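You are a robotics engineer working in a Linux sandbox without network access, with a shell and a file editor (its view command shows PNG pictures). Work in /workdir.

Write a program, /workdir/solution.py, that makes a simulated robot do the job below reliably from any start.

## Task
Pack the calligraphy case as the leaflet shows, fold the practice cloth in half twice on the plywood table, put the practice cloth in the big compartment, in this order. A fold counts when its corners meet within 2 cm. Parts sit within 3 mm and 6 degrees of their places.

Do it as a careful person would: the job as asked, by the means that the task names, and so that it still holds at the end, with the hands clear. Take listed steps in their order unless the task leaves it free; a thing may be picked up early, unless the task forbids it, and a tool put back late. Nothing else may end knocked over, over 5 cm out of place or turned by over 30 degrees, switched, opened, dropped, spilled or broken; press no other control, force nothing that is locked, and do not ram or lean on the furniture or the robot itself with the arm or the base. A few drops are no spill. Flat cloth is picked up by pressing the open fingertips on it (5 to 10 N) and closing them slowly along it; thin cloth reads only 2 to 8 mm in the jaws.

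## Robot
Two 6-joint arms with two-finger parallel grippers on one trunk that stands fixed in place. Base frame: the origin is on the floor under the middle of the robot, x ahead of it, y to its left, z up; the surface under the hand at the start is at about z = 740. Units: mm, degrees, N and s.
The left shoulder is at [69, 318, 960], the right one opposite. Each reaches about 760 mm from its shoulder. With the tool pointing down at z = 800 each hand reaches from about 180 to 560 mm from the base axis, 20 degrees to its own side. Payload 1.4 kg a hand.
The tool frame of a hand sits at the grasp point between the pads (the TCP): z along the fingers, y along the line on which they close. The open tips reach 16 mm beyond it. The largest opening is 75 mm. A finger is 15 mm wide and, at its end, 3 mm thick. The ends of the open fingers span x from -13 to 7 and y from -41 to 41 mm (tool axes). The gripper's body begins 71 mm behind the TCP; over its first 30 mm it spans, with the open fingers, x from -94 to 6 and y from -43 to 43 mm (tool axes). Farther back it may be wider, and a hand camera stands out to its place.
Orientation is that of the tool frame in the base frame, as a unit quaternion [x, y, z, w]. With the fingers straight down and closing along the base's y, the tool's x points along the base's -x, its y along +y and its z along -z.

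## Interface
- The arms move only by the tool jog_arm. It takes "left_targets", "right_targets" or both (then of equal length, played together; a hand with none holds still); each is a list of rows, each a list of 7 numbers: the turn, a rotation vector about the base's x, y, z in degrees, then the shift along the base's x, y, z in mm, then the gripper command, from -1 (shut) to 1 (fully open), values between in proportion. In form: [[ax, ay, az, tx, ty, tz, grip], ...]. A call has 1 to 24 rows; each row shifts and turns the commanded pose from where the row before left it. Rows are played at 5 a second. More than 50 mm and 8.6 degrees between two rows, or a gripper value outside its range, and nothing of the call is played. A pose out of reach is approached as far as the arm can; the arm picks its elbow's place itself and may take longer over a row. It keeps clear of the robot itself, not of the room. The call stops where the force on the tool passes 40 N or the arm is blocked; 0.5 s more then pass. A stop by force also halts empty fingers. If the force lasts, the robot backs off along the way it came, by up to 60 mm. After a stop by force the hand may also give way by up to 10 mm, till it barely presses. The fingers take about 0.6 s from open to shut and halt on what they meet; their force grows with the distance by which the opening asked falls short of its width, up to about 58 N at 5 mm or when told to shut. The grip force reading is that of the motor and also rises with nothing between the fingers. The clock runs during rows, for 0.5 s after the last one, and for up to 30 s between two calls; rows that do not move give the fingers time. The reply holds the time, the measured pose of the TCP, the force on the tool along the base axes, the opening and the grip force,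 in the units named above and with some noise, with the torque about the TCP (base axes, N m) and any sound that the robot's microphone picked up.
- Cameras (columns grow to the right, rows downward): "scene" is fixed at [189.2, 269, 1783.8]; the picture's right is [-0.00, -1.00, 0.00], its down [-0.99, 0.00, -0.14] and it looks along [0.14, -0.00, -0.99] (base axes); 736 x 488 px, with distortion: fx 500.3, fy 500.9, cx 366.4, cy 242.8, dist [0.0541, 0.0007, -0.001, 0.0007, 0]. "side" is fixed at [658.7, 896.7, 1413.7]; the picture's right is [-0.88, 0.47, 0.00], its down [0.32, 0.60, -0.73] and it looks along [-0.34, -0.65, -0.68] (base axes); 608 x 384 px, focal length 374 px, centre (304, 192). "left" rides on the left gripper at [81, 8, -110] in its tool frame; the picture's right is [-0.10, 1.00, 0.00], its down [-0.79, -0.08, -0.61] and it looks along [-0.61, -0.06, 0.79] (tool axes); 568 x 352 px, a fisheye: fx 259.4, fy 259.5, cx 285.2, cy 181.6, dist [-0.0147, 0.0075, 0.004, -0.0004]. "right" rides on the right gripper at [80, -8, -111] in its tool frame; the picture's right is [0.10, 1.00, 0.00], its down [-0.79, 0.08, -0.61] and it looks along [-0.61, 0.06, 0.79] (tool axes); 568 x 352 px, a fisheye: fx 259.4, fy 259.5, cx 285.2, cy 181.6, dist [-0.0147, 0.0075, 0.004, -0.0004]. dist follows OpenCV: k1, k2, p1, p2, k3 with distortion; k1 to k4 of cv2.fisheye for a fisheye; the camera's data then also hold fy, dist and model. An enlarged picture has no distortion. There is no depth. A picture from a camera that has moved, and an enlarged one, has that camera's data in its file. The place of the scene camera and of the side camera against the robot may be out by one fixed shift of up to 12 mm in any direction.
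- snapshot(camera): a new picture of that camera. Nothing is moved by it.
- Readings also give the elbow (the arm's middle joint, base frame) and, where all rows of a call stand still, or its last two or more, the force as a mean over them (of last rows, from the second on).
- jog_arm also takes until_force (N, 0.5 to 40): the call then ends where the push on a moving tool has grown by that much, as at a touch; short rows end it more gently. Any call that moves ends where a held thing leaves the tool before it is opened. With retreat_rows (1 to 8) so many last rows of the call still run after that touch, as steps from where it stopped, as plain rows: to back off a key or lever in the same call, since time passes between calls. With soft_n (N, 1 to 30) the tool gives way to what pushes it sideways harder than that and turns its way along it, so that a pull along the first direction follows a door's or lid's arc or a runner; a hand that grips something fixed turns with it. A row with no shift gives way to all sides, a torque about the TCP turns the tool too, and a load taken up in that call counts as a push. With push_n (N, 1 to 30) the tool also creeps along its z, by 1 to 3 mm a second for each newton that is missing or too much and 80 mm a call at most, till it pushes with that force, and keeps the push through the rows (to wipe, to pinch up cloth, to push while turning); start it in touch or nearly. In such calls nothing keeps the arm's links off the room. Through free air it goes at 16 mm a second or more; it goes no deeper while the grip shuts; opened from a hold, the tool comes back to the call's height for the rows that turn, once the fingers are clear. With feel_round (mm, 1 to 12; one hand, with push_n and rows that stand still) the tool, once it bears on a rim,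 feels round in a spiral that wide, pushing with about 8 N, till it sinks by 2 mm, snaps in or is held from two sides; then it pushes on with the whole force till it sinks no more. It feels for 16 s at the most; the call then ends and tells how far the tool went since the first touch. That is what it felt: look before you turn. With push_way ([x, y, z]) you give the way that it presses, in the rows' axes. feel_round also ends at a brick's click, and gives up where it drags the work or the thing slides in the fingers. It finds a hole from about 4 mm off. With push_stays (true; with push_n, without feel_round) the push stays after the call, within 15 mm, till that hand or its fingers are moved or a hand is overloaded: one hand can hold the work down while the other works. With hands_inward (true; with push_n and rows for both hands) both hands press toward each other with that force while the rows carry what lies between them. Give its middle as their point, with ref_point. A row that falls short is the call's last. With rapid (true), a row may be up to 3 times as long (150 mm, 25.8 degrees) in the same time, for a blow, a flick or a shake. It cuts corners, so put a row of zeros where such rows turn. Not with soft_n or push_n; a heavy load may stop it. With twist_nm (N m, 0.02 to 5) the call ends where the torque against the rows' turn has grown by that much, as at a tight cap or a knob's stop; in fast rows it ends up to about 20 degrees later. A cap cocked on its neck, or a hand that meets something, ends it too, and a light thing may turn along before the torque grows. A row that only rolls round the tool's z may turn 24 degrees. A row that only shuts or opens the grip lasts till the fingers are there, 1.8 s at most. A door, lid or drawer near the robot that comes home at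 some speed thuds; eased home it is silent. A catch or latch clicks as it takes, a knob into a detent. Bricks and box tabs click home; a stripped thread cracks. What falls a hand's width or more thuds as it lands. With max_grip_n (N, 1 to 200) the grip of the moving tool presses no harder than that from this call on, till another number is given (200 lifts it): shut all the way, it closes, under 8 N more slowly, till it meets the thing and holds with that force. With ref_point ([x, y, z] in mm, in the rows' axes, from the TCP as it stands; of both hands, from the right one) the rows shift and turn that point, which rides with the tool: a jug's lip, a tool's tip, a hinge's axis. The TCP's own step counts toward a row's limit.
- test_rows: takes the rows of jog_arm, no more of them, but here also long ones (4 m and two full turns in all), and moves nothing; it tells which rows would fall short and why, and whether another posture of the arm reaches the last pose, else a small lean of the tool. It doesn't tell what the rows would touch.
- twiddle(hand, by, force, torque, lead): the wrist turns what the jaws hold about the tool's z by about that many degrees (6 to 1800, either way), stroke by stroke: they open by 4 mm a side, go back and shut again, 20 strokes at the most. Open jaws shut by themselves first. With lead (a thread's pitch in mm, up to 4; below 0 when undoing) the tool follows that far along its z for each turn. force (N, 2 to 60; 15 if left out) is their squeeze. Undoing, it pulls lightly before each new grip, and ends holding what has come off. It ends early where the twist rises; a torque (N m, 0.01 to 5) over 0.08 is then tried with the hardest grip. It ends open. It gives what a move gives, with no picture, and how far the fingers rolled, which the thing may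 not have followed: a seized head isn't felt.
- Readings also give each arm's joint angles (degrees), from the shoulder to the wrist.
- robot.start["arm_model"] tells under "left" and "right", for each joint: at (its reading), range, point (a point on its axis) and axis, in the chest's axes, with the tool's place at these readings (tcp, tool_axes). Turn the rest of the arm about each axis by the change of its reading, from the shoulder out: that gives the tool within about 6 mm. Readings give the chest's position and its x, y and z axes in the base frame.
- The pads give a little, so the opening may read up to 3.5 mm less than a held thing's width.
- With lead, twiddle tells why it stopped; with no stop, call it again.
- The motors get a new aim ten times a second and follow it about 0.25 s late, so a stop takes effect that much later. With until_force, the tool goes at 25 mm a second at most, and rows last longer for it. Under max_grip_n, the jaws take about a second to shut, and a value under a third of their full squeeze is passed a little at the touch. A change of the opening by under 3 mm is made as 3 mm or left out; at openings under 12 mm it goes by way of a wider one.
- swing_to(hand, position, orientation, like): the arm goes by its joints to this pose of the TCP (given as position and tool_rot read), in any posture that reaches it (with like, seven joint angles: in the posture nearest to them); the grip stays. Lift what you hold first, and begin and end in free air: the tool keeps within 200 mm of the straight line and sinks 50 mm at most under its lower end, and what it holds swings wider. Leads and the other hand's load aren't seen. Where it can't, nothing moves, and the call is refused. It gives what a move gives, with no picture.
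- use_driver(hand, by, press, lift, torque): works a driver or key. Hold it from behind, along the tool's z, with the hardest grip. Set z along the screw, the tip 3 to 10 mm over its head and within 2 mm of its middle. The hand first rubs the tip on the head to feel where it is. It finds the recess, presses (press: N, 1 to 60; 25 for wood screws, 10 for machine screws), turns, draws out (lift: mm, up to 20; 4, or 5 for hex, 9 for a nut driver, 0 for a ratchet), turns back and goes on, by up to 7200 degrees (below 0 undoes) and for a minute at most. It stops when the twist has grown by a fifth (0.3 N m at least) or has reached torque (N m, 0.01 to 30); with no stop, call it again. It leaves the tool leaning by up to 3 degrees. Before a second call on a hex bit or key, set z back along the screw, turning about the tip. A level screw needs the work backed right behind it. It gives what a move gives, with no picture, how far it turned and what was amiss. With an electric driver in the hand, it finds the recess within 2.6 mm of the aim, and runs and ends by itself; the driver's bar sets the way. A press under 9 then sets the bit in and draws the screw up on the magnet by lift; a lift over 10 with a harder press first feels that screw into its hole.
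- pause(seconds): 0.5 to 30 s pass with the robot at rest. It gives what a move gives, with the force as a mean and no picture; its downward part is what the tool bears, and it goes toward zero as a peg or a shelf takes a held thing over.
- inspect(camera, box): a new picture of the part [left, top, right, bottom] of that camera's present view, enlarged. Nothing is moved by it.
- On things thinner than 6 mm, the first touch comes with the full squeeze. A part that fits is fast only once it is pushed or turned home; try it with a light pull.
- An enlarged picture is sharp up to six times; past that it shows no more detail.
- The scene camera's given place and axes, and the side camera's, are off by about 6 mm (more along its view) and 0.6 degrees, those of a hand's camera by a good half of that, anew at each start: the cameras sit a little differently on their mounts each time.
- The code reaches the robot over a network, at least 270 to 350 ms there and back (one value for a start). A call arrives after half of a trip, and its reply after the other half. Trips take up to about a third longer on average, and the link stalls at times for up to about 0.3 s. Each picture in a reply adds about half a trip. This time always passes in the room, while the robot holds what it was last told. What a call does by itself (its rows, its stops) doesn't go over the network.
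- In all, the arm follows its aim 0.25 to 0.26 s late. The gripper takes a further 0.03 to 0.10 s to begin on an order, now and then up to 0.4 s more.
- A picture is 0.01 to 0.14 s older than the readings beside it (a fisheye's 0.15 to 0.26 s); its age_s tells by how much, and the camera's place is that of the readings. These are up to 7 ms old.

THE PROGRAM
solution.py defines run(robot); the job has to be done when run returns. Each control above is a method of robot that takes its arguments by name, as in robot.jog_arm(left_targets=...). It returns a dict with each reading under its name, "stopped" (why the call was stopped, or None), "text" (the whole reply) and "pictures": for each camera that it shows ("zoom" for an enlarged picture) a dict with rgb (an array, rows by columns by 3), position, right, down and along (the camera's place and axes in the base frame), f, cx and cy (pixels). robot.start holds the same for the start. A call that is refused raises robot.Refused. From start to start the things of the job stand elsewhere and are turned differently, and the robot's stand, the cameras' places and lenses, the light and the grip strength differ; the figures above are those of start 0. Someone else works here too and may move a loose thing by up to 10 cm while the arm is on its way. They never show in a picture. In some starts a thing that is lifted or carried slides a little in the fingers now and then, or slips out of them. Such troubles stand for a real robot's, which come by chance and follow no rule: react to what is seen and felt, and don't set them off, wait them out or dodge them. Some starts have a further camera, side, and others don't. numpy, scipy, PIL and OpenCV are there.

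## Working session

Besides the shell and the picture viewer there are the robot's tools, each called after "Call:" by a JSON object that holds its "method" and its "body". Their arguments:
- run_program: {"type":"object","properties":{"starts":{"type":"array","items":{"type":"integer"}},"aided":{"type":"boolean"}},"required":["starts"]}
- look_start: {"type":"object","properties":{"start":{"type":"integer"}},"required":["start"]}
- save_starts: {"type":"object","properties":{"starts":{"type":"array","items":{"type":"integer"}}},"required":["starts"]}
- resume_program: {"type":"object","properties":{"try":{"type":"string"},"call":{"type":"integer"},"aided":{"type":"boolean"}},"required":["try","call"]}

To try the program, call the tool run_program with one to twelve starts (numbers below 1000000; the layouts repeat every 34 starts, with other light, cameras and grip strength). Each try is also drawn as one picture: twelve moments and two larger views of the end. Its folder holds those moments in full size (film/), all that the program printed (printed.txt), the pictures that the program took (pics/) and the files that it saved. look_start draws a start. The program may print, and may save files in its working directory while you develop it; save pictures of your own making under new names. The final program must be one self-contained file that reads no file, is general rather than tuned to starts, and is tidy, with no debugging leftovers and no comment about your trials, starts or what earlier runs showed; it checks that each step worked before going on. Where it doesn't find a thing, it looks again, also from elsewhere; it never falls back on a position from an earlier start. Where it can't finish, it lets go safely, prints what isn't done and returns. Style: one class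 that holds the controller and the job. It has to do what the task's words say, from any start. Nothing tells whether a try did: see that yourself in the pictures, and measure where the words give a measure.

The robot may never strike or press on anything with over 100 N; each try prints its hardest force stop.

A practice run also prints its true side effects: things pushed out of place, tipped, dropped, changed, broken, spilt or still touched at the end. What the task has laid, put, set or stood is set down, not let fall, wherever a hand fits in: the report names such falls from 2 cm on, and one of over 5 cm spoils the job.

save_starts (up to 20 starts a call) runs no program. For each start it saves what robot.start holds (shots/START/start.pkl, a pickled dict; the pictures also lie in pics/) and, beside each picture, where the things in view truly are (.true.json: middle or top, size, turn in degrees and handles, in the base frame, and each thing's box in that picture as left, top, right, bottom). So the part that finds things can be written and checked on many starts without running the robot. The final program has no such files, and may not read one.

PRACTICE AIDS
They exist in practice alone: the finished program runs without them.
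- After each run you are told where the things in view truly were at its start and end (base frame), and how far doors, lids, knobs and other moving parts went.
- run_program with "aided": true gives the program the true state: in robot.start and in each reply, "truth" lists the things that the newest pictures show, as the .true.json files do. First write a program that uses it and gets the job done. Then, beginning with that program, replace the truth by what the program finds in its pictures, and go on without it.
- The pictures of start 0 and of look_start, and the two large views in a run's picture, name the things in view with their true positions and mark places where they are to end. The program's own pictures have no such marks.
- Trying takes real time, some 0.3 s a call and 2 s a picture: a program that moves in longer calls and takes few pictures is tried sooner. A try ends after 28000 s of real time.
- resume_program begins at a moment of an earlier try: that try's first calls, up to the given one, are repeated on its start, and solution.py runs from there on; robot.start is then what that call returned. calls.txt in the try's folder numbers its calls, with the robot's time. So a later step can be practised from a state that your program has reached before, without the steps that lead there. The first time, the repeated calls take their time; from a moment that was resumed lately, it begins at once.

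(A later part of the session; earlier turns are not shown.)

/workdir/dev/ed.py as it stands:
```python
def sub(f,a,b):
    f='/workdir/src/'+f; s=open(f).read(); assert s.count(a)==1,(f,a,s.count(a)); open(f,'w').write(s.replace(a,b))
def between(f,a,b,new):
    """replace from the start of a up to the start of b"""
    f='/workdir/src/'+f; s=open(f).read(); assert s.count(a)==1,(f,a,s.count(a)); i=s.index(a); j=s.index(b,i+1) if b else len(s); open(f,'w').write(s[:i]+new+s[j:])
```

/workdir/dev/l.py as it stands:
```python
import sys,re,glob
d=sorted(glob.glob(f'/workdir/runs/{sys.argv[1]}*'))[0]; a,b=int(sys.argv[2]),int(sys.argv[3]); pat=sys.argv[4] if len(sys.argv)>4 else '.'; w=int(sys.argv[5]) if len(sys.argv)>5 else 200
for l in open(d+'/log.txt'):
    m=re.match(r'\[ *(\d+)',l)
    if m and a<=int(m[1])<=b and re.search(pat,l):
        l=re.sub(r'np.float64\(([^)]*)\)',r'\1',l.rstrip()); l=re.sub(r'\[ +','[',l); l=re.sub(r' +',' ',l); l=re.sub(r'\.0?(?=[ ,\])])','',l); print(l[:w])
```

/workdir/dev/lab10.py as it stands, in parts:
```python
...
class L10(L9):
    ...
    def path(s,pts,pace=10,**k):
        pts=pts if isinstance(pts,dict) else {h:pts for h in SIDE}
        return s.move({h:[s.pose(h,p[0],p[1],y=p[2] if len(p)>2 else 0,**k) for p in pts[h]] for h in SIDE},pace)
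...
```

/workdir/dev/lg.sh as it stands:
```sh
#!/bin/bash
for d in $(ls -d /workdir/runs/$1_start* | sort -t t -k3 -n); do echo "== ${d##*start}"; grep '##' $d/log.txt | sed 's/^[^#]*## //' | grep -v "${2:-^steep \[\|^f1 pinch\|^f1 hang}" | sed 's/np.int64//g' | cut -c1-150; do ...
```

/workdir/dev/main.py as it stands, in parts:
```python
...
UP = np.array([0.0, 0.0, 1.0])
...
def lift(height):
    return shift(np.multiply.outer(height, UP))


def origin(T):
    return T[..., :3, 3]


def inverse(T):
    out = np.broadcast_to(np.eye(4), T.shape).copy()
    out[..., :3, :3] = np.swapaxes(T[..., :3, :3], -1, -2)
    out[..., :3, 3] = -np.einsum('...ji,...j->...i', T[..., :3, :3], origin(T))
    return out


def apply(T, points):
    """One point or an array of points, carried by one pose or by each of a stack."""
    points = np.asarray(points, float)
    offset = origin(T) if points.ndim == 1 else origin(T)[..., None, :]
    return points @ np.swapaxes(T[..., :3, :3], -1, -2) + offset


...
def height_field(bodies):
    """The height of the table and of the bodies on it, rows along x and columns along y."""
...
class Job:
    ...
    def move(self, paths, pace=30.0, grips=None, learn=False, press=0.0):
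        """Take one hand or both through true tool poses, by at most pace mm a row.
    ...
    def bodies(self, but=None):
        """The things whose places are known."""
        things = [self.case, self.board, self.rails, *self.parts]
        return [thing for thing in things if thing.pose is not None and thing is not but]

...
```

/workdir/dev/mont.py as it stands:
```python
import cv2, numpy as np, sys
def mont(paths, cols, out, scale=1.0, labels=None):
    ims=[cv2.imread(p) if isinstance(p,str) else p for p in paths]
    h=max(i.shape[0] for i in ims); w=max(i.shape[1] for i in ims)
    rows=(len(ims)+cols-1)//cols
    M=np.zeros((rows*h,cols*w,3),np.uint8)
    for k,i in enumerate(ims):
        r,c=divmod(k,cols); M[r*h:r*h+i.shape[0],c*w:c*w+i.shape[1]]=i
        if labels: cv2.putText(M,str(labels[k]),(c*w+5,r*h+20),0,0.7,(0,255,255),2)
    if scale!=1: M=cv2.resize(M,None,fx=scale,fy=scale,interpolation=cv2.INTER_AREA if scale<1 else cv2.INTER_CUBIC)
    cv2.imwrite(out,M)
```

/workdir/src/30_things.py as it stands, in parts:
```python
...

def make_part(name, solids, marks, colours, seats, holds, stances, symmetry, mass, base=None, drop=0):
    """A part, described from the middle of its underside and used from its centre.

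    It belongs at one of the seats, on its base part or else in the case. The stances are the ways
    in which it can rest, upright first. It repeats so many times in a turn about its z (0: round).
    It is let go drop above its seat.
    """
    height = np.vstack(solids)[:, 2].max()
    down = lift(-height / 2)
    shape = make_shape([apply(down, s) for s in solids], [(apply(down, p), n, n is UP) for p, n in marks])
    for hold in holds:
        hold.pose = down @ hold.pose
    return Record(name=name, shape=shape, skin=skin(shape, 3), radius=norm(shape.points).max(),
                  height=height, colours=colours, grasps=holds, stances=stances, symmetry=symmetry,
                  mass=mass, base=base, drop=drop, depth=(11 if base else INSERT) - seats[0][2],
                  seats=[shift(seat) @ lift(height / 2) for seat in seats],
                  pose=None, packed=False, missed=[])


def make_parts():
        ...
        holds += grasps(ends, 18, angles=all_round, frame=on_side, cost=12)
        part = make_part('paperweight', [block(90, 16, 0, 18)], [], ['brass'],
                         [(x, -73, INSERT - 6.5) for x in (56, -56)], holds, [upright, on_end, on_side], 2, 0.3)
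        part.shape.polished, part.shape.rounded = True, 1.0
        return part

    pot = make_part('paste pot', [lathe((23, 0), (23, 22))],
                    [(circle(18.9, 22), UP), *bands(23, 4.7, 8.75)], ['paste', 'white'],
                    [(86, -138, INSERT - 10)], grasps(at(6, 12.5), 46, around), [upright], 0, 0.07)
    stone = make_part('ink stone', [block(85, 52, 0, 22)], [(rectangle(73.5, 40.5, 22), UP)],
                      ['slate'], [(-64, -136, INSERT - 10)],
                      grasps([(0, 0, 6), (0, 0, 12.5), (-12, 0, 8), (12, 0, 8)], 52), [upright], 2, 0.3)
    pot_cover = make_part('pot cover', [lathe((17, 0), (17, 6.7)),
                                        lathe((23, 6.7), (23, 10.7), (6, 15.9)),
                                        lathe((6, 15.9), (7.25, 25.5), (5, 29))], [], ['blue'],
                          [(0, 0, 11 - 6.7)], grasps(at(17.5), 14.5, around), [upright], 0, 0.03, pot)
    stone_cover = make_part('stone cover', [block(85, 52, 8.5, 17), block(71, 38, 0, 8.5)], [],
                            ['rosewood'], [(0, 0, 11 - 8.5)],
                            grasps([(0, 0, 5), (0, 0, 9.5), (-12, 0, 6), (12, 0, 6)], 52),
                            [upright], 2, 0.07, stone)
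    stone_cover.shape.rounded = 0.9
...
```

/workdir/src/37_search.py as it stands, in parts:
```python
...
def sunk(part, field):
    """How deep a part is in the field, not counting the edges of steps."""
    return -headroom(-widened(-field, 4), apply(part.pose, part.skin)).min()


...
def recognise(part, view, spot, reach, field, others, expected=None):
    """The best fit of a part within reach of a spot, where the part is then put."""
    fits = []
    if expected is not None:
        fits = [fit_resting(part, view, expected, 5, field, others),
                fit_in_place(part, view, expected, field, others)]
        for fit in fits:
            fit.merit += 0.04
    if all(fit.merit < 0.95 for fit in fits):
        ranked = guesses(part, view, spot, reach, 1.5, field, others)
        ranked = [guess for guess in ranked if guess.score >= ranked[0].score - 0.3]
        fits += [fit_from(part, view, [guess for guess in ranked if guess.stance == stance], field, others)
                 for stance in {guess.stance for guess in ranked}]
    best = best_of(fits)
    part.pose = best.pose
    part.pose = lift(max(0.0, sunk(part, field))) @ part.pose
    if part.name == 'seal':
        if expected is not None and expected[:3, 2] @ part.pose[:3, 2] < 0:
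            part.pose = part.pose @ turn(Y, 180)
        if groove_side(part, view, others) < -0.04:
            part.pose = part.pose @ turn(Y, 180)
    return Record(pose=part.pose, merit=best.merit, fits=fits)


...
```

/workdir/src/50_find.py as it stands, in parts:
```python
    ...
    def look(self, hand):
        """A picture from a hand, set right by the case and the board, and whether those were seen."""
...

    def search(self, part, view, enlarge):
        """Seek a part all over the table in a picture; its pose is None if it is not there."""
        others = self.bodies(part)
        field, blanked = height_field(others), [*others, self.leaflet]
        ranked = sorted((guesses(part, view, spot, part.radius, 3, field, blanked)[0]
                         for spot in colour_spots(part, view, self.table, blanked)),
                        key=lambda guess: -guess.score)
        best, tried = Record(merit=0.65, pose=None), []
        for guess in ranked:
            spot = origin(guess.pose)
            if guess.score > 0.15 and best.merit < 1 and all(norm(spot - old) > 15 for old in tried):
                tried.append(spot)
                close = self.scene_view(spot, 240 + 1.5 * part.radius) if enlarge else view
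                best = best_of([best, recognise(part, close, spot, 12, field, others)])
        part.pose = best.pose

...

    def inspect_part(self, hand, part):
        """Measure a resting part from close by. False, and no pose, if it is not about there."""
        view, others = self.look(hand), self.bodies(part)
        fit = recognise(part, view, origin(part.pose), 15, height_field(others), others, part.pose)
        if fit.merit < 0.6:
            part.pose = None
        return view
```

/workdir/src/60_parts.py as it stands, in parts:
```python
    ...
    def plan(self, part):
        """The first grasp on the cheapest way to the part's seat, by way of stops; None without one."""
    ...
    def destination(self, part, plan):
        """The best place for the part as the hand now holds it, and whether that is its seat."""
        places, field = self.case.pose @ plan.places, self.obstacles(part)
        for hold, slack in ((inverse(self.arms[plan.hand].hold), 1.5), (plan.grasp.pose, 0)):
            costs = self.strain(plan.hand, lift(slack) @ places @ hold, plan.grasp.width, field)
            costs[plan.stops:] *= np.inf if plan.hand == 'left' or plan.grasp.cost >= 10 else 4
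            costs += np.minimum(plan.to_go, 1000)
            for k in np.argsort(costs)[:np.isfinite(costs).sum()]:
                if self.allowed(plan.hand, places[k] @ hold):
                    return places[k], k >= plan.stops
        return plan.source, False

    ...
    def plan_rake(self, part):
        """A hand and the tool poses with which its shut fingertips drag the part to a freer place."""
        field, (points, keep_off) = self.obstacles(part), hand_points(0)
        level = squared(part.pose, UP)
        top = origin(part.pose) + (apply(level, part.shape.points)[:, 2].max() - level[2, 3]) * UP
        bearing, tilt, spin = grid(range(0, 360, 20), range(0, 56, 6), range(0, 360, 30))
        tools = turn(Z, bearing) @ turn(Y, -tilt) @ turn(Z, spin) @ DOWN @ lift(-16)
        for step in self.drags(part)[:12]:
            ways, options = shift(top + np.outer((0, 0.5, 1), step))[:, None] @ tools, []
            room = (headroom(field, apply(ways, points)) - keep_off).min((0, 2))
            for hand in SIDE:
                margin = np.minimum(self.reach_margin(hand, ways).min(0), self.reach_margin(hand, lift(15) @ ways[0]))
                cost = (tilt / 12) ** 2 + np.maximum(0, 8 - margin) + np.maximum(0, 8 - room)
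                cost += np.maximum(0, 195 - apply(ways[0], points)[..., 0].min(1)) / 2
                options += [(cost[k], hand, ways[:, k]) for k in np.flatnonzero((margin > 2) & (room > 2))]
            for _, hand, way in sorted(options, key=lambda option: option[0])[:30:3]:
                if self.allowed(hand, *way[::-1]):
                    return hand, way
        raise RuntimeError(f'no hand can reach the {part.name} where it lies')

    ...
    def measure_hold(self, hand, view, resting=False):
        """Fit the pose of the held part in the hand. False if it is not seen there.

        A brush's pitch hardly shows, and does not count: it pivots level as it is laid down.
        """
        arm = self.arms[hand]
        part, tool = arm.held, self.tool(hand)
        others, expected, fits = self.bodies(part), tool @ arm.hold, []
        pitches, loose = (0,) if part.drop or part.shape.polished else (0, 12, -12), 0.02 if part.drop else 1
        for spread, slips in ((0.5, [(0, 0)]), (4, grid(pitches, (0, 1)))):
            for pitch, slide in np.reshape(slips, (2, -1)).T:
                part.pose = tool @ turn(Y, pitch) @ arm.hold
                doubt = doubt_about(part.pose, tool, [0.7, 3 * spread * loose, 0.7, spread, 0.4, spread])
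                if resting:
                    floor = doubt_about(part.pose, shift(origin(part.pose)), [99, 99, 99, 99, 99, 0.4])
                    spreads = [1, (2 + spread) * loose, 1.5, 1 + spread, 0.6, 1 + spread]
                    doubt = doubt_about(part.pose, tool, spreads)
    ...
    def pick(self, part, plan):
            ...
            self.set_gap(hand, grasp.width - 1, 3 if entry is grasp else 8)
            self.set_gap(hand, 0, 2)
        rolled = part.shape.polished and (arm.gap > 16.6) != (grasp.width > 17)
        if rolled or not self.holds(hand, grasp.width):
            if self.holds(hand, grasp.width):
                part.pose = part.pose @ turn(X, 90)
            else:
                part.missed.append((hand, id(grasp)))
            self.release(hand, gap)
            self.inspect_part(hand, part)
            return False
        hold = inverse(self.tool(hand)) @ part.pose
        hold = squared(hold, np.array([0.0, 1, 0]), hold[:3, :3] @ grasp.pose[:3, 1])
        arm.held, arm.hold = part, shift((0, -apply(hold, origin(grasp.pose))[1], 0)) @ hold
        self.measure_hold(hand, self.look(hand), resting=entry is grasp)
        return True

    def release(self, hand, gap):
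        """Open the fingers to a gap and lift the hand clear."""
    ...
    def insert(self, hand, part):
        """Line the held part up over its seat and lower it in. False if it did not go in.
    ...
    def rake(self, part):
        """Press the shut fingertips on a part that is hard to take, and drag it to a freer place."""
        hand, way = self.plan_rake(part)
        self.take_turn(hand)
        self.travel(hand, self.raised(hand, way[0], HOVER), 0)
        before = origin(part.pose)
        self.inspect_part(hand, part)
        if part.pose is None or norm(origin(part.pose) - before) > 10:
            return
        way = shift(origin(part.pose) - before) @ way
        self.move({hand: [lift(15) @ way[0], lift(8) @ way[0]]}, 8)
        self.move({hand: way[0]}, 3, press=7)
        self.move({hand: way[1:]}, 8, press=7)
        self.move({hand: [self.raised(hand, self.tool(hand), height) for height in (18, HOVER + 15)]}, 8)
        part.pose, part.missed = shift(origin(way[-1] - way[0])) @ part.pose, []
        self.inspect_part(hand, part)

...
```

```bash
cd /workdir; cat dev/rig.py dev/cl.py; cat dev/m.py dev/crop.py; ls dev; ls runs | tail -5; du -sh runs; df -h /workdir | tail -1
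```

```text
"""dev only: recording proxy, replay, tracing, drawing"""
import os
os.environ['OMP_NUM_THREADS']=os.environ['OPENBLAS_NUM_THREADS']='1'
import sys,pickle,time,copy,functools,traceback,numpy as np,cv2
sys.path.insert(0,'/workdir/dev')
import main as M
from main import *
np.set_printoptions(precision=2,suppress=True,linewidth=220)
def pack(r):
    r=dict(r); r['pictures']={k:{**p,'rgb':cv2.imencode('.png',p['rgb'],[cv2.IMWRITE_PNG_COMPRESSION,1])[1]} for k,p in (r.get('pictures') or {}).items()}; return r
def unpack(r):
    r=dict(r); r['pictures']={k:{**p,'rgb':cv2.imdecode(p['rgb'],1)} for k,p in (r.get('pictures') or {}).items()}; return r
STATE=Record(f=None,n=0,t=0,truth={},depth=0,job=None)
def log(*a):
    print(f'[{STATE.n:3d} {STATE.t:5.0f}]'+' '*STATE.depth,*a,file=STATE.f or sys.stdout,flush=True)
def seen(r):
    STATE.t=r.get('time_s',STATE.t)
    if r.get('truth'): STATE.truth=r['truth']
class Recorder:
    def __init__(s,robot):
        s.robot=robot; s.start=robot.start; s.Refused=robot.Refused; s.f=open('calls.pkl','wb'); pickle.dump(('start',{},pack(s.start)),s.f); STATE.f=open('log.txt','w'); seen(s.start)
    def __getattr__(s,name):
        def call(**kw):
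            try: r=getattr(s.robot,name)(**kw)
            except s.Refused as e:
                log('REFUSED',name,e); pickle.dump((name,kw,str(e)),s.f); s.f.flush(); raise
            STATE.n+=1; seen(r); pickle.dump((name,kw,pack(r)),s.f); s.f.flush()
            if r.get('stopped') or 'out of reach' in r.get('text',''): log('STOP',name,r['text'][:300].replace('\n',' | '))
            return r
        return call
def calls(d):
    f=open(d+'/calls.pkl','rb'); out=[]
    while True:
        try: out.append(pickle.load(f))
        except (EOFError,pickle.UnpicklingError): return out
class Done(BaseException): pass
class Replay:
    class Refused(Exception): pass
    def __init__(s,d,until=None): s.c=calls(d); s.start=unpack(s.c[0][2]); s.k=0; s.until=until; STATE.n=0; seen(s.start)
    def __getattr__(s,name):
        def call(**kw):
            s.k+=1
            if s.k>=len(s.c) or s.c[s.k][0]!=name or (s.until and STATE.n>=s.until): raise Done(s.k,name)
            r=s.c[s.k][2]
            if isinstance(r,str): raise s.Refused(r)
            STATE.n+=1; seen(r); return unpack(r)
        return call
def after(owner,name,fn,before=None):
    old=getattr(owner,name); static=isinstance(getattr(owner,'__dict__',{}).get(name),staticmethod)
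    @functools.wraps(old)
    def new(*a,**k):
        pre=before(*a,**k) if before else None
        r=old(*a,**k)
        try: fn(r,*a,**k) if not before else fn(r,pre,*a,**k)
        except Exception: log('trace error',traceback.format_exc())
        return r
    setattr(owner,name,staticmethod(new) if static else new)
def draw(view,bodies,scale=1,others=(),colour=(0,255,0)):
    im=cv2.resize(view.picture['rgb'][:,:,::-1],None,fx=scale,fy=scale,interpolation=cv2.INTER_CUBIC)
    for b in bodies:
        for u in outline(view,b,3/scale,[*bodies,*others]).uv: cv2.circle(im,tuple(int(round(x*16)) for x in (u+.5)*scale-.5),8,colour,-1,cv2.LINE_AA,4)
    return im
LAST=Record(fit=None,n=0)
def keep(r,*a,**k): LAST.fit=r; LAST.n+=1
after(M,'align',keep)
def pre(s,hand,view,*a,**k): LAST.n=0; return view.carrier.pose,time.process_time(),np.sqrt(np.diag(s.tool_doubt(hand)[1]))
after(Job,'localise',lambda r,p,s,hand,view,*a,**k:log('localise',hand,r,'tries',LAST.n,LAST.fit.count,LAST.fit.share,'corr',untwist(inverse(p[0])@view.carrier.pose),'sd',p[2],'cpu',round(time.process_time()-p[1],2)),pre)
after(Job,'find_mount',lambda r,s,hand,*a:log('mount',hand,r,origin(s.arms[hand].mount),untwist(inverse(s.arms[hand].given_mount)@s.arms[hand].mount)))
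after(Job,'find_furniture',lambda r,s:log('case',untwist(s.case.pose),'board',untwist(s.board.pose),LAST.fit.share,'cam',untwist(inverse(camera_pose(s.robot.start['pictures']['scene']))@s.overhead.pose)))
def moved(r,s,paths,*a,**k):
    for h,p in paths.items():
        T=np.reshape(p,(-1,4,4))[-1]; N=s.tool(h); arm=s.arms[h]
        log('move',h,'' if r else 'STOPPED','to',origin(T).round(1),'err',(origin(N)-origin(T)).round(1),untwist(N@inverse(T))[:3].round(1),'lead',(backward(h,arm.command)-arm.q).round(1),'gap',arm.gap)
after(Job,'move',moved)
"""cloth lab harness"""
from trace_ import *
import re
def start_number(): return int(re.search(r'start(\d+)',os.getcwd()).group(1))
def c_(a): return str(np.round(a).astype(int).tolist()).replace(' ','')
def angles(plan,k):
    out=[]
    for h in SIDE:
        G=plan.frames[k]@plan.grips[h][k]; R=turn(Z,-heading(plan.frames[k][:3,0]))@G; z=R[:3,2]
        out+=[np.degrees(np.arcsin(-z[1]*SIDE[h])),np.degrees(np.arctan2(z[0],-z[2]))]
    return c_(out)
def about(plan): E=plan.frames[-1]; return f'c{plan.cost:.0f} end{c_(origin(E)[:2])}/{heading(E[:3,0]):.0f} sp{c_([-np.sign(plan.grips[h][0][1,0]) for h in SIDE])} {angles(plan,0)}{angles(plan,-5)}{angles(plan,-1)}'
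class CL(Job):
    shots=0; tag='f1'; E=np.eye(4)
    def setup(s):
        for hand in SIDE: s.swing(hand, forward(hand, PARKED * [SIDE[hand], 1, 1, 1, 1, 1]))
        s.find_furniture(); T=s.robot.start['truth']; c=s.true('calligraphy case',T)
        s.tw=s.case.pose@inverse(shift([*c['centre'][:2],740])) if c else s.case.pose@inverse(shift([*(np.array(s.true('big compartment')['top'][:2])-(0,95)),740]))
        for h in ('right','left'): s.calibrate(h); s.park(h,20)
        from world import world
        for p,q in zip(s.parts,world(T,s.tw).parts): p.pose=q.pose
    def true(s,name,t=None):
        x=[x for x in (t or STATE.truth) if x['name']==name]; return x[0] if x else None
    def corners(s):
        s.robot.snapshot(camera='scene'); return apply(s.tw,s.true('practice cloth')['own_corners'])
    def diff(s,C=None):
        C=s.corners() if C is None else C
        Q=apply(inverse(shift(origin(s.E))@turn(Z,heading(s.E[:3,0]))),C)[:,:2]
        return c_([Q[0]-Q[3],Q[1]-Q[2]]) if s.tag=='f1' else c_(Q[[0,2,1]]-Q[3])+f' spread {norm(C[:,None]-C).max():.0f}'
    def shot(s,tag,centre=None,width=480,cam='scene'):
        p=s.scene_view(centre,width).picture if cam=='scene' else s.robot.snapshot(camera=cam)['pictures'][cam]
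        cv2.imwrite(f'x{s.shots:02d}_{tag}.png',p['rgb'][:,:,::-1]); s.shots+=1
    def shots2(s,tag):
        for h in SIDE: s.shot(s.tag+tag+'_'+h,cam=h)
    def hand_view(s,hand):
        v=Job.hand_view(s,hand); STATE.view=v; return v
    def gaps(s): return [s.arms[h].gap for h in SIDE]
def keepview(tag):
    j=STATE.job; cv2.imwrite(f'x{j.shots:02d}_{j.tag}{tag}.png',STATE.view.picture['rgb'][:,:,::-1]); j.shots+=1
def po(r,view,frame,lines,*a): STATE.meas.append(f'x{r.offset:.1f}'+(f'g{r.gather:.0f}' if a else '')+f'({r.score:.2f})'); keepview('row' if a else 'aim')
after(M,'print_offset',po); STATE.meas=[]

def said():
    m=' '.join(STATE.meas); STATE.meas=[]; return m
def guard(robot,work,cls=CL):
    j=cls(Recorder(robot)); STATE.job=j
    try: work(j)
    except Exception as e: log(traceback.format_exc()); print('FAILED',repr(e)[:100])
import sys,glob,os; sys.path.insert(0,'/workdir/dev')
from mont import mont
fs=[f for a in sys.argv[3:] for f in sorted(glob.glob(a))]
mont(fs,int(sys.argv[1]),'/workdir/view/a.png',float(sys.argv[2]),[os.path.basename(f)[:-4] for f in fs])
import sys,glob,cv2,numpy as np,os
cols=int(sys.argv[1]); x0,y0,x1,y1=map(int,sys.argv[2].split(',')); sc=float(sys.argv[3]); ims=[]
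for f in sys.argv[4:]:
    im=cv2.imread(f)[y0:y1,x0:x1]; im=cv2.resize(im,None,fx=sc,fy=sc,interpolation=cv2.INTER_CUBIC); im=np.uint8(np.clip(im*(215./np.percentile(im,99)),0,255))
    cv2.putText(im,f.split('start')[1][:-4],(3,14),0,.5,(0,255,255),1); ims.append(im)
while len(ims)%cols: ims.append(0*ims[0])
cv2.imwrite('/workdir/view/a.png',np.vstack([np.hstack(ims[i:i+cols]) for i in range(0,len(ims),cols)]))
V.pkl
V2.pkl
__pycache__
ba.py
build.py
cam.py
cl.py
colours.pkl
crop.py
data.py
ed.py
exp.py
fitcase.py
fr.py
g.py
kin.py
l.py
lab.py
lab10.py
lab11.py
lab12.py
lab13.py
lab14.py
lab15.py
lab16.py
lab17.py
lab18.py
lab19.py
lab20.py
lab21.py
lab22.py
lab23.py
lab24.py
lab25.py
lab3.py
lab4.py
lab5.py
lab6.py
lab7.py
lab8.py
lab9.py
lg.sh
m.py
main.py
mont.py
moved.py
o.txt
o1.txt
o2.txt
rig.py
rp.py
s7.py
sol_pack.py
t1.py
t10.py
t100.py
t101.py
t11.py
t12.py
t13.py
t14.py
t15.py
t16.py
t17.py
t18.py
t19.py
t2.py
t20.py
t21.py
t22.py
t23.py
t24.py
t25.py
t26.py
t27.py
t28.py
t29.py
t3.py
t30.py
t31.py
t32.py
t33.py
t34.py
t35.py
t36.py
t4.py
t40.py
t41.py
t42.py
t43.py
t44.py
t45.py
t46.py
t47.py
t48.py
t49.py
t5.py
t50.py
t51.py
t52.py
t53.py
t6.py
t60.py
t61.py
t7.py
t70.py
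t71.py
t72.py
t73.py
t74.py
t75.py
t76.py
t77.py
t78.py
t79.py
t8.py
t80.py
t81.py
t82.py
t83.py
t84.py
t85.py
t86.py
t87.py
t88.py
t89.py
t9.py
t90.py
t91.py
t92.py
trace_.py
truth.py
vis.py
why.py
world.py
zm.py
048_start26
048_start3
048_start31
048_start33
048_start8
16G	runs
/dev/vda        252G   18G   64G  23% /
```

```bash
cd /workdir; ls runs | sed 's/_start/ /' | awk '{a[$1]=a[$1]" "$2} END{for(k in a) print k":"a[k]}' | sort | tail -12; dev/lg.sh 047 'xxxx' | head -120; which gcc g++ cc clang; python -c "import mujoco" ; python -c "import numba"
```

```text
037: 105 139 173 207 241 3 37 71
038: 111 146 186 2 233 243 40 75
039: 105 139 173 3 37 71
040: 105 139 173 207 241 3 37 71
041: 105 139 173 207 241 3 37 71
042: 105 139 173 207 241 3 37 71
043: 105 139 173 207 241 3 37 71
044: 3 47 51 61 65 7 8 9
045: 129 130 3 41 42 81 85 9
046: 111 149 187 231 266 3 41 76
047: 105 119 17 3 37 43 71 77
048: 0 13 15 16 21 26 3 31 33 8
== 3
f1 pinch True x-2.5g22 x2.5g22 [2.3, 2.0]
hang [15,15,22,28] [[-23,2],[-25,1]]
f1 [[6,2],[-2,1]]
spine [330,198] (46, 10)
  70 [65,32,80] [[156,141,4],[155,125,27]]
  90 [66,-3,80] [[189,76,13],[184,27,0]]
  110 [61,-41,76] [[193,-4,0],[188,-19,0]]
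  130 [49,-73,64] [[187,-59,0],[183,-63,0]]
  150 [29,-103,47] [[177,-107,2],[170,-109,2]]
  170 [5,-122,23] [[160,-143,3],[152,-142,2]]
f2 [[10,-1],[10,11],[8,12]] spread 15 size [176,138] at [396,117] -1
== 17
f1 pinch False x0.5g25 x-9.0g32 x12.5g39 x-10.5g38 x11.0g38 x-4.0g26 [49.9, 49.9]
f1 [[-287,-9],[-330,-15]]
spine [310,147] (46, 10)
  70 [64,34,77] [[-138,110,0],[149,120,0]]
  90 [67,-4,82] [[-138,110,0],[149,120,0]]
  110 [60,-41,77] [[-138,110,0],[149,120,0]]
  130 [48,-74,67] [[-138,110,0],[149,120,0]]
  150 [29,-102,47] [[-138,110,0],[149,120,0]]
  170 [5,-121,25] [[-138,110,0],[149,120,0]]
f2 [[-289,-6],[42,-271],[-297,-277]] spread 423 size [341,383] at [328,167] 1
== 37
f1 pinch True x-3.0g23 x2.0g23 [2.5, 2.1]
hang [17,20,28,30] [[-21,4],[0,5]]
f1 [[4,4],[-1,3]]
spine [350,206] (70, 10)
  70 [33,32,100] [[155,127,44],[141,118,49]]
  90 [31,-4,102] [[94,100,29],[112,95,56]]
  110 [31,-40,97] [[70,39,23],[141,-101,9]]
  130 [29,-75,80] [[159,-99,3],[151,-108,3]]
  150 [22,-103,54] [[170,-115,4],[158,-116,3]]
  170 [4,-121,26] [[161,-141,5],[153,-131,3]]
f2 [[9,-11],[6,-3],[4,0]] spread 14 size [176,134] at [416,123] -2
== 43
f1 pinch True x0.5g24 x-6.5g31 x-1.0g22 x-4.5g30 x0.0g21 x2.5g23 [2.2, 2.0]
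hang [16,26,54,29] [[-8,10],[-22,-79]]
f1 [[2,9],[-2,9]]
spine [330,84] (70, 10)
  70 [34,32,97] [[165,110,53],[159,100,51]]
  90 [33,-6,105] [[112,96,48],[132,86,61]]
  110 [32,-41,99] [[112,-83,4],[119,-91,2]]
  130 [30,-74,82] [[114,-89,4],[121,-96,3]]
  150 [22,-102,56] [[113,-96,5],[122,-97,3]]
  170 [6,-121,27] [[98,-111,4],[118,-103,2]]
f2 [[-12,-12],[34,-50],[34,-40]] spread 60 size [173,149] at [398,3] -5
== 71
f1 pinch True x-2.5g22 x1.0g23 [2.6, 2.0]
hang [21,23,32,34] [[-8,6],[-1,6]]
f1 [[3,5],[1,5]]
spine [390,184] (88, 5)
  70 [4,34,111] [[105,138,46],[97,127,52]]
  90 [-1,-4,113] [[28,69,14],[37,76,34]]
  110 [3,-40,104] [[26,32,14],[30,45,38]]
  130 [11,-77,90] [[136,-124,11],[126,-129,5]]
  150 [14,-104,61] [[142,-124,5],[128,-129,3]]
  170 [3,-121,26] [[154,-126,3],[129,-130,3]]
f2 [[19,-3],[26,6],[26,10]] spread 28 size [180,138] at [452,106] 9
== 77
f1 pinch True x-2.0g22 x2.5g22 [2.2, 2.2]
hang [15,27,33,30] [[-9,4],[-3,4]]
f1 [[4,3],[-3,2]]
spine [330,56] (88, 5)
  70 [6,34,108] [[50,112,14],[61,113,24]]
  90 [1,-4,114] [[21,66,34],[35,75,44]]
  110 [5,-43,109] [[18,17,44],[29,33,57]]
  130 [12,-77,91] [[85,-152,4],[78,-156,5]]
  150 [15,-104,61] [[85,-152,5],[78,-156,5]]
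  170 [5,-121,28] [[84,-155,6],[78,-156,5]]
f2 [[7,0],[77,36],[74,38]] spread 85 size [176,147] at [394,-28] 6
== 105
f1 pinch False x-2.0g23 x-13.0g36 x-3.0g23 x-8.0g37 x-1.5g25 x-1.0g31 [50.0, 49.7]
f1 [[-338,15],[-307,18]]
spine [330,201] (25, 10)
  70 [83,32,52] [[-94,103,0],[244,88,0]]
  90 [87,-4,51] [[-94,103,0],[244,88,0]]
  110 [80,-40,51] [[-94,103,0],[244,88,0]]
  130 [61,-73,47] [[-94,103,0],[244,88,0]]
  150 [35,-102,39] [[-94,103,0],[244,88,0]]
  170 [3,-119,19] [[-94,103,0],[244,88,0]]
f2 [[-338,17],[-22,-272],[-336,-251]] spread 429 size [345,273] at [402,161] -3
== 119which: no gcc in (/usr/local/sbin:/usr/local/bin:/usr/sbin:/usr/bin:/sbin:/bin)
which: no g++ in (/usr/local/sbin:/usr/local/bin:/usr/sbin:/usr/bin:/sbin:/bin)
which: no cc in (/usr/local/sbin:/usr/local/bin:/usr/sbin:/usr/bin:/sbin:/bin)
which: no clang in (/usr/local/sbin:/usr/local/bin:/usr/sbin:/usr/bin:/sbin:/bin)
Traceback (most recent call last):
  File "<string>", line 1, in <module>
    import numba
ModuleNotFoundError: No module named 'numba'
```

```bash
cd /workdir; python dev/m.py 4 0.5 'runs/047_start3/x*flip*.png' 'runs/047_start3/x*f2.png' 'runs/047_start37/x*flip*.png' 'runs/047_start37/x*f2.png'
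```

```text
(no output)
```

View /workdir/view/a.png

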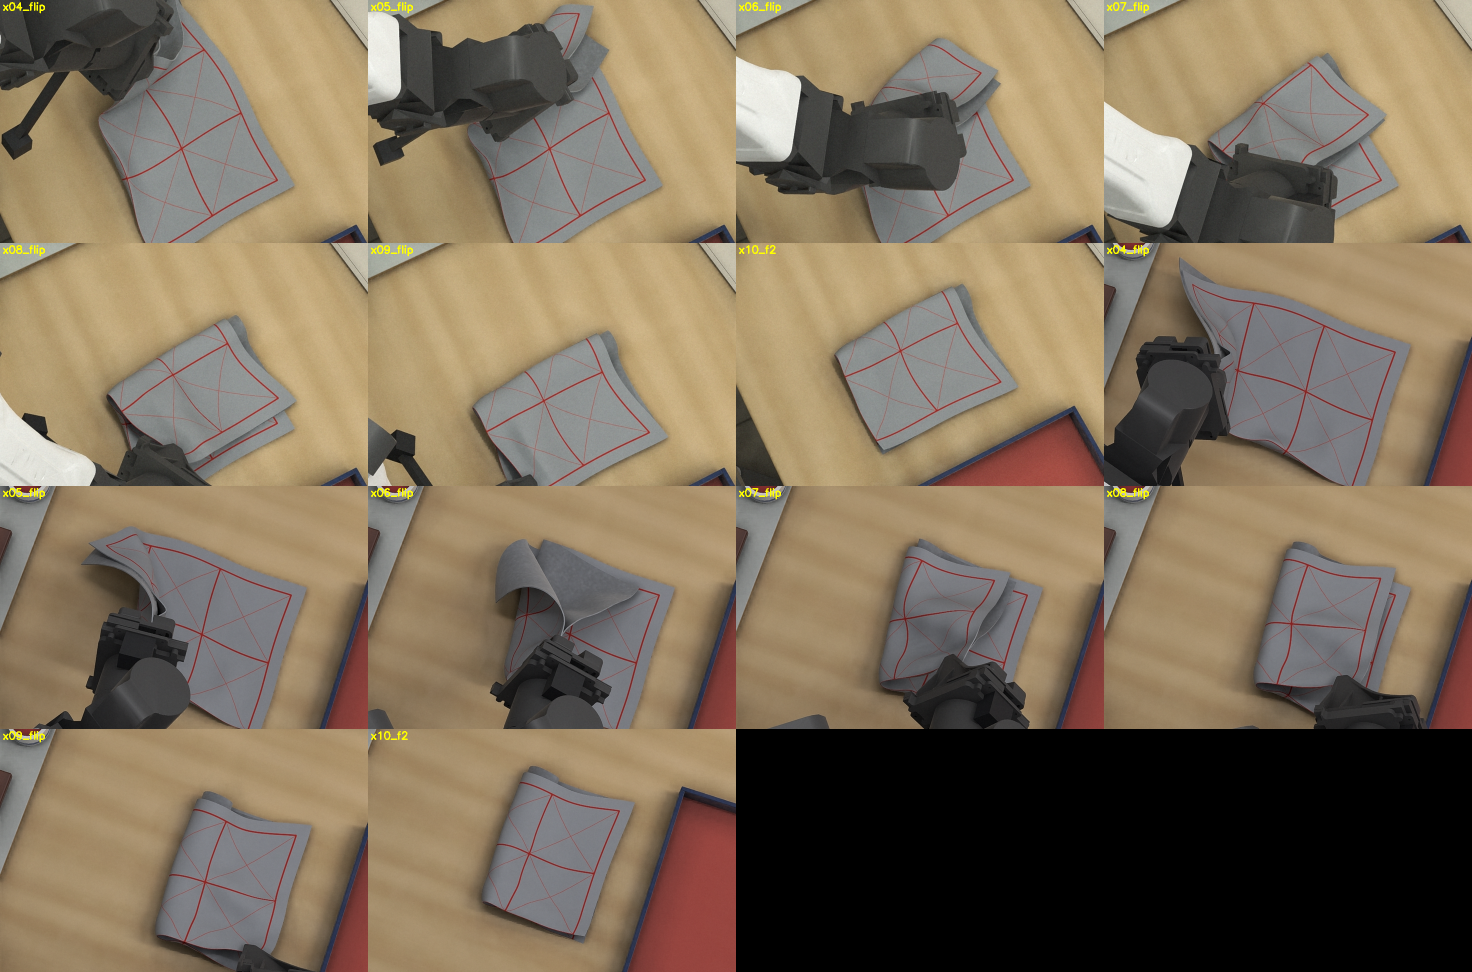

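```bash
cd /workdir; for f in dev/lab.py dev/lab{3,4,5,6,7,8,9,10,11,12,13,14,15,16,17,18,19,20,21,22,23}.py; do echo "$f: $(head -1 $f | cut -c1-90) :: $(grep -o 'def [a-zA-Z_0-9]*' $f | cut -c5- | tr '\n' ' ')"; done; ls runs | sed 's/_start/ /' | awk '{a[$1]=a[$1]" "$2} END{for(k in a) print k":"a[k]}' | sort | head -37 | tr '\n' ';'; ls runs/047_start3 | head -30 | tr '\n' ' '
```

```text
dev/lab.py: from trace_ import * :: start_number balls tip setup true corners shot note options pair field choreo press fingers pinch hang_path rub land 
dev/lab3.py: from lab import * :: c rub carry2 see setup 
dev/lab4.py: from lab3 import * :: rub2 handle xy 
dev/lab5.py: from lab3 import * :: xy flatz doubling rub3 tips grab drop double rub3 pressed opening 
dev/lab6.py: from lab5 import * :: swept at grab free double fold1 fold2 bottom stow guard 
dev/lab7.py: from lab6 import * :: rel lay grab fold1 fold2 stow guard 
dev/lab8.py: from lab7 import * :: route_ finish lay fold1 fold2 cycle guard 
dev/lab9.py: from lab8 import * :: c_ hold diff pose path trial up even steep start1 start2 done 
dev/lab10.py: from lab9 import * :: keyed hold rise path trial steep fold_one start2 carry 
dev/lab11.py: from lab10 import * :: profile open_edge find_cloth fold_one start2 
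dev/lab12.py: from lab11 import * :: lined postures2 duet2 run_plan way lay2 up2 start3 find_cloth free2 drag even 
dev/lab13.py: from lab12 import * :: low start3 lay2 free2 carry2 
dev/lab14.py: from lab13 import * :: first pressed stroke loose net 
dev/lab15.py: from cl import * :: frames_for first again shot 
dev/lab16.py: from cl import * :: flat rub first second stow 
dev/lab17.py: from cl import * :: flat postures rub plan1 plan_flip first off flip spine carry2 spine_frame second stow 
dev/lab18.py: from lab17 import * :: pinch1 pressing first plan_flip edge_plan scoop_plan grab carry2 find_spine variant second stow 
dev/lab19.py: from lab18 import * :: first field solo flip_plan flip find_roll roll_plan carry1 stow_end 
dev/lab20.py: from lab19 import * :: rub2 rowcheck pinch1 first flip quarter both_plan take_roll carry3 
dev/lab21.py: from lab20 import * :: pinch1 first flip outline deep unflip tow_frames tow tow_roll tow_edge 
dev/lab22.py: from cl import * :: sc pin set_gap state whole 
dev/lab23.py: from lab22 import * :: let_go move whole 
003: 1;004: 15 31;005: 15 31;006: 0 27;007: 18;008: 0 18;009: 0;010: 13 16 9;011: 0 102 34 68;012: 3;013: 1;014: 1 35;015: 0 13 2 33 35;016: 0 13 3 31 33 35;017: 3;018: 0 13 3 31 33 8;019: 2 24 36 70;020: 110 144 178 42 76 8;021: 2;022: 126 154 2 200 41 77;023: 126 154 2 41;024: 1 123 55 69;025: 123 21 55 89;026: 105 3 37 71;027: 105 3 37 71;028: 105 3 37 71;029: 105 3 37 71;030: 105 3 37 71;031: 105 3 37 71;032: 105 139 173 207 241 3 37 71;033: 105 139 173 3 37 71;034: 105 139 173 207 241 3 37 71;035: 105 139 173 207 241 3 37 71;036: 105 139 173 207 241 3 37 71;037: 105 139 173 207 241 3 37 71;038: 111 146 186 2 233 243 40 75;039: 105 139 173 3 37 71;calls.pkl calls.txt film film.png log.txt pics printed.txt solution.py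 x00_f1row.png x01_f1row.png x02_f1row.png x03_f1row.png x04_flip.png x05_flip.png x06_flip.png x07_flip.png x08_flip.png x09_flip.png x10_f2.png 
```

```bash
cd /workdir; cat > /tmp/e1.py <<'EOF'
import sys; sys.path.insert(0,'/workdir/dev')
from ed import *
sub('37_search.py',"""    part.pose = lift(max(0.0, sunk(part, field))) @ part.pose
""","""    ground = height_field([body for body in others if body is not part.base]) if part.base else field
    part.pose = lift(max(0.0, sunk(part, ground))) @ part.pose
""")
sub('60_parts.py',"(inverse(self.arms[plan.hand].hold), 1.5)","(inverse(self.arms[plan.hand].hold), 2.5)")
sub('60_parts.py',"""        A brush's pitch hardly shows, and does not count: it pivots level as it is laid down.
""","""        A brush's pitch hardly shows, and does not count: it pivots level as it is laid down.
        A paperweight on end shows only its end, which tells nothing.
""")
sub('60_parts.py',"""        pitches, loose = (0,) if part.drop""","""        if part.shape.polished and abs(expected[2, 0]) > 0.7:
            return True
        pitches, loose = (0,) if part.drop""")
sub('50_find.py','''    def search(self, part, view, enlarge):
        """Seek a part all over the table in a picture; its pose is None if it is not there."""''','''    def search(self, part, view, enlarge, best=Record(merit=0.65, pose=None)):
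        """Seek a part all over the table in a picture, to better a fit; without any it has no pose."""''')
sub('50_find.py',"        best, tried = Record(merit=0.65, pose=None), []\n","        tried = []\n")
between('50_find.py',"    def inspect_part(",None,'''    def inspect_part(self, hand, part, sure=0.6):
        """Measure a resting part from close by. It is left without a pose if no fit is that sure."""
        view, others = self.look(hand), self.bodies(part)
        fit = recognise(part, view, origin(part.pose), 15, height_field(others), others, part.pose)
        if fit.merit < 0.9:
            self.search(part, view, False, Record(merit=max(0.85, fit.merit + 0.2),
                                                  pose=fit.pose if fit.merit > sure else None))
''')
sub('60_parts.py',"""            self.release(hand, gap)
            self.inspect_part(hand, part)
""","""            self.release(hand, gap)
            self.inspect_part(hand, part, 0.8)
""")
# rake
sub('30_things.py',"mass, base=None, drop=0):","mass, base=None, drop=0,\n              hollow=False):")
sub('30_things.py',"mass=mass, base=base, drop=drop, depth=","mass=mass, base=base, drop=drop, hollow=hollow,\n                  depth=")
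sub('30_things.py',"[upright], 0, 0.07)\n    stone =","[upright], 0, 0.07,\n                    hollow=True)\n    stone =")
sub('30_things.py',"52), [upright], 2, 0.3)\n    pot_cover","52), [upright], 2, 0.3,\n                      hollow=True)\n    pot_cover")
sub('60_parts.py',"""        top = origin(part.pose) + (apply(level, part.shape.points)[:, 2].max() - level[2, 3]) * UP
""","""        height = apply(level, part.shape.points)[:, 2].max() - level[2, 3]
        top = origin(part.pose) + (height - 3 * part.hollow) * UP
""")
sub('60_parts.py','''        """Press the shut fingertips on a part that is hard to take, and drag it to a freer place."""''','''        """Drag a part that is hard to take to a freer place, the shut fingertips in it or pressed on it."""''')
sub('60_parts.py',"""        self.move({hand: way[0]}, 3, press=7)
        self.move({hand: way[1:]}, 8, press=7)
""","""        self.move({hand: way[0]}, 3, press=0 if part.hollow else 7)
        self.move({hand: way[1:]}, 8, press=0 if part.hollow else 7)
""")
EOF
python /tmp/e1.py && python dev/build.py && python dev/l.py 048_start0 0 2000 'PLAN|dest|RAKE|recognise|Error' 230 | tail -14; python dev/l.py 048_start16 0 2000 'PLAN|dest|RAKE|recognise|Error' 230 | grep -i 'rake\|pot\|seal' | head
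```

```text
[240 385] recognise ink stone merit 1.32 [(0.98, 0.9)] [256 412.6 760 ] yaw 99 lean 0.2 moved None true [([256, 414, 760], 9, 0)]
[241 385] recognise pot cover merit 1.24 [(0.96, 0.79)] [552.3 482.7 763.6] yaw -1.3 lean 0.2 moved None true [([551, 484, 763], -132, 0)]
[242 385] recognise stone cover merit 1.04 [(0.95, 0.49)] [408.2 453.3 757.6] yaw -0 lean 0.2 moved None true [([408, 455, 757], -90, 0)]
[243 385] recognise seal merit 0.78 [(0.76, 0.39), (0.51, 0.33)] [459.3 386.7 768 ] yaw 11.7 lean 0.2 moved None true [([459, 388, 768], 10, 0)]
[244 385] recognise ink bottle merit 1.07 [(0.84, 0.78), (0.47, 0.61)] [486.7 491.4 782 ] yaw 5.8 lean 0.1 moved None true [([486, 493, 782], -90, 0)]
[245 385] PLAN paperweight left grasp [-4.1 0 11.4] cost 0 39 tool [470 622 769] tilt 15 q [38 72 -51 -32 -9 -37]
[247 406] recognise paperweight merit 1.34 [(0.95, 0.89), (0.97, 0.89)] [474.3 622.4 758.4] yaw 0.1 lean 0.5 moved [-0.1 -0 0.4] true [([465, -67, 789], 97, 90), ([473, 623, 758], -90, 0)]
[255 418] dest [-65 95 13] yaw -90 lean 0 False
[266 440] recognise paperweight merit 0.98 [(0.68, 0.96), (0.61, 0.92)] [331.8 -46.3 753.1] yaw -91 lean 0.1 moved [-1.1 1.5 -0.7] true [([465, -67, 789], 97, 90), ([331, -44, 753], 179, 0)]
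[267 440] PLAN paperweight right grasp [0 -0 16] cost 2 11 tool [332 -46 769] tilt 0 q [49 41 10 -50 1 40]
[272 455] recognise paperweight merit 1.23 [(0.82, 0.85), (0.86, 0.97)] [331.6 -46.2 753.8] yaw -89.9 lean 1 moved [-0.2 0.1 0.7] true [([465, -67, 789], 97, 90), ([331, -44, 753], 179, 0)]
[280 466] dest [-56 -73 24.5] yaw 180 lean 0 True
[302 499] recognise paperweight merit 1.30 [(0.76, 0.94), (0.92, 0.95)] [341.7 -215 765.6] yaw -179.1 lean 1.4 moved [0.2 -0 1.1] true [([465, -67, 789], 97, 90), ([342, -213, 764], 90, 0)]
[302 499] PLAN none paperweight
[13 4] recognise paste pot merit 1.03 [(0.9, 0.56)] [707.1 549.2 756.7] yaw 1.4 lean 15.3 moved None true [([693, 542, 756], 167, 15)]
[15 4] recognise pot cover merit 1.22 [(0.92, 0.84)] [661.6 474 763.6] yaw -0.6 lean 0.2 moved None true [([648, 467, 763], -90, 0)]
[17 4] recognise seal merit 0.68 [(0.53, 0.76)] [556.4 304.6 750.1] yaw 113 lean 89.8 moved None true [([543, 298, 751], -91, 89)]
[46 60] PLAN none paste pot
[47 60] RAKE paste pot left [700 543 781] [611 576 781] tilt 36
[50 66] recognise paste pot merit 1.16 [(0.93, 0.62), (0.95, 0.61)] [707.5 549 756.8] yaw 1.3 lean 15.3 moved [0.5 -0.2 0.1] true [([693, 542, 756], 167, 15)]
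[56 80] recognise paste pot merit 0.41 [(0.31, 0.66), (0.22, 0.72), (0.33, 0.67)] [621.1 579.7 760 ] yaw 2.2 lean 0 moved [2.9 -1.8 3.2] true [([607, 564, 772], 115, 90)]
[69 89] recognise pot cover merit 1.20 [(0.91, 0.84)] [660.8 474.1 763.6] yaw -0.4 lean 0.3 moved None true [([648, 467, 763], -90, 0)]
[71 89] recognise seal merit 0.75 [(0.59, 0.77)] [555.7 305.8 750 ] yaw -121.3 lean 90.1 moved None true [([543, 298, 751], -91, 89)]
[74 105] recognise paste pot merit 0.45 [(0.46, 0.35)] [638.1 582.3 760 ] yaw 5.6 lean 0 moved None true [([607, 564, 772], 115, 90)]
```

```bash
cd /workdir; python dev/l.py 048_start0 150 240 'PLAN|dest|RAKE|recognise paper|Error|hold|PICK' 300 | cut -c1-330 | tail -22
```

```text
[176 292] recognise paperweight merit 1.40 [(1, 0.93), (1, 0.92)] [462.4 -87.6 753.1] yaw 89.6 lean 0.2 moved [-0.1 -0.1 0 ] true [([462, -82, 752], 0, 90), ([473, 623, 758], -90, 0)]
[183 305] recognise paperweight merit 1.21 [(0.6, 0.95), (0.66, 0.92), (0.88, 0.95)] [461.9 -84.1 753 ] yaw 89.8 lean 0 moved [-0.4 3.5 -0.1] true [([462, -82, 752], 0, 90), ([473, 623, 758], -90, 0)]
[183 305] PICK paperweight False gap 39.5
[184 305] PLAN paperweight right grasp [-0 0 16] cost 2 11 tool [462 -84 769] tilt 0 q [34 56 -18 -37 1 56]
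[187 308] recognise paperweight merit 1.24 [(0.86, 0.94), (0.87, 0.94)] [461.9 -83.9 753.1] yaw 89.8 lean 0.1 moved [-0.1 0.2 0.1] true [([462, -82, 752], 0, 90), ([473, 623, 758], -90, 0)]
[194 321] recognise paperweight merit 1.28 [(0.62, 0.94), (0.63, 0.94), (0.93, 0.94)] [461.2 -83.9 753 ] yaw 89.8 lean 0 moved [-0.6 -0 -0 ] true [([461, -82, 752], 1, 90), ([473, 623, 758], -90, 0)]
[194 321] PICK paperweight False gap 40.5
[195 321] PLAN paperweight right grasp [-0 0 16] cost 2 11 tool [461 -84 769] tilt 0 q [34 56 -18 -37 1 56]
[198 325] recognise paperweight merit 1.39 [(0.99, 0.94), (0.92, 0.93)] [461.2 -87.4 753.1] yaw 89.9 lean 0.1 moved [-0.1 -3.5 0 ] true [([461, -82, 752], 1, 90), ([473, 623, 758], -90, 0)]
[205 337] recognise paperweight merit 0.99 [(0.65, 0.93), (0.71, 0.9)] [462.3 -87.2 753.2] yaw 89.9 lean 90.1 moved [1.2 0.2 0.1] true [([462, -82, 752], 1, 90), ([473, 623, 758], -90, 0)]
[205 337] PICK paperweight False gap 40.5
[206 337] PLAN paperweight right grasp [-33.3 9.5 0 ] cost 14 148 tool [462 -121 762] tilt 38 q [16 43 12 -66 37 70]
[208 342] recognise paperweight merit 1.36 [(0.97, 0.92), (0.95, 0.92)] [461.8 -84.6 752.1] yaw 89.8 lean 90 moved [-0.5 2.5 -1.1] true [([462, -82, 752], 1, 90), ([473, 623, 758], -90, 0)]
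[213 350] hold right True [50] [0.96] change [0.23 -0.33 0.21 0.54 -0.43 -0.17] cpu 0.01 true [([462, -82, 752], 11, 90), ([473, 623, 758], -90, 0)] est [461.9 -84.5 752.4] yaw 89.4 lean 89.9
[213 350] PICK paperweight True gap 17.7
[215 352] dest [65 60 49] yaw 180 lean 90 False
[219 363] hold right True [47] [0.98] change [-0.05 -9.07 0 -6.45 -0.09 -2.45] beside 137.03 above 102.5 off [7.34 90.33 7.21 -9.56 -127.04 47.74] cpu 0.06 true [([464, -80, 815], 90, 91), ([473, 623, 758], -90, 0)] est [463.3 -88.2 812.2] yaw -86.8 lean 90.5
[226 375] recognise paperweight merit 0.40 [(0.46, 0.11), (0.55, 0.07), (0.34, 0.11)] [464.7 -82 789 ] yaw 16.1 lean 90.2 moved [0.2 0.2 0.4] true [([465, -67, 789], 97, 90), ([473, 623, 758], -90, 0)]
[235 385] recognise paperweight merit 1.36 [(1, 0.93)] [474.5 622.4 758.1] yaw -0.7 lean 0.1 moved None true [([465, -67, 789], 97, 90), ([473, 623, 758], -90, 0)]
[236 385] recognise paperweight merit 0.82 [(0.73, 0.54)] [735.2 808.1 749 ] yaw 180 lean 0 moved None true [([465, -67, 789], 97, 90), ([473, 623, 758], -90, 0)]
[237 385] recognise paperweight merit 0.85 [(0.78, 0.48)] [641.5 808.1 749 ] yaw 180 lean 0 moved None true [([465, -67, 789], 97, 90), ([473, 623, 758], -90, 0)]
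[238 385] recognise paperweight merit 0.40 [(0.54, 0.11)] [485.3 -94.9 762.3] yaw 109.5 lean 11.1 moved None true [([465, -67, 789], 97, 90), ([473, 623, 758], -90, 0)]
```

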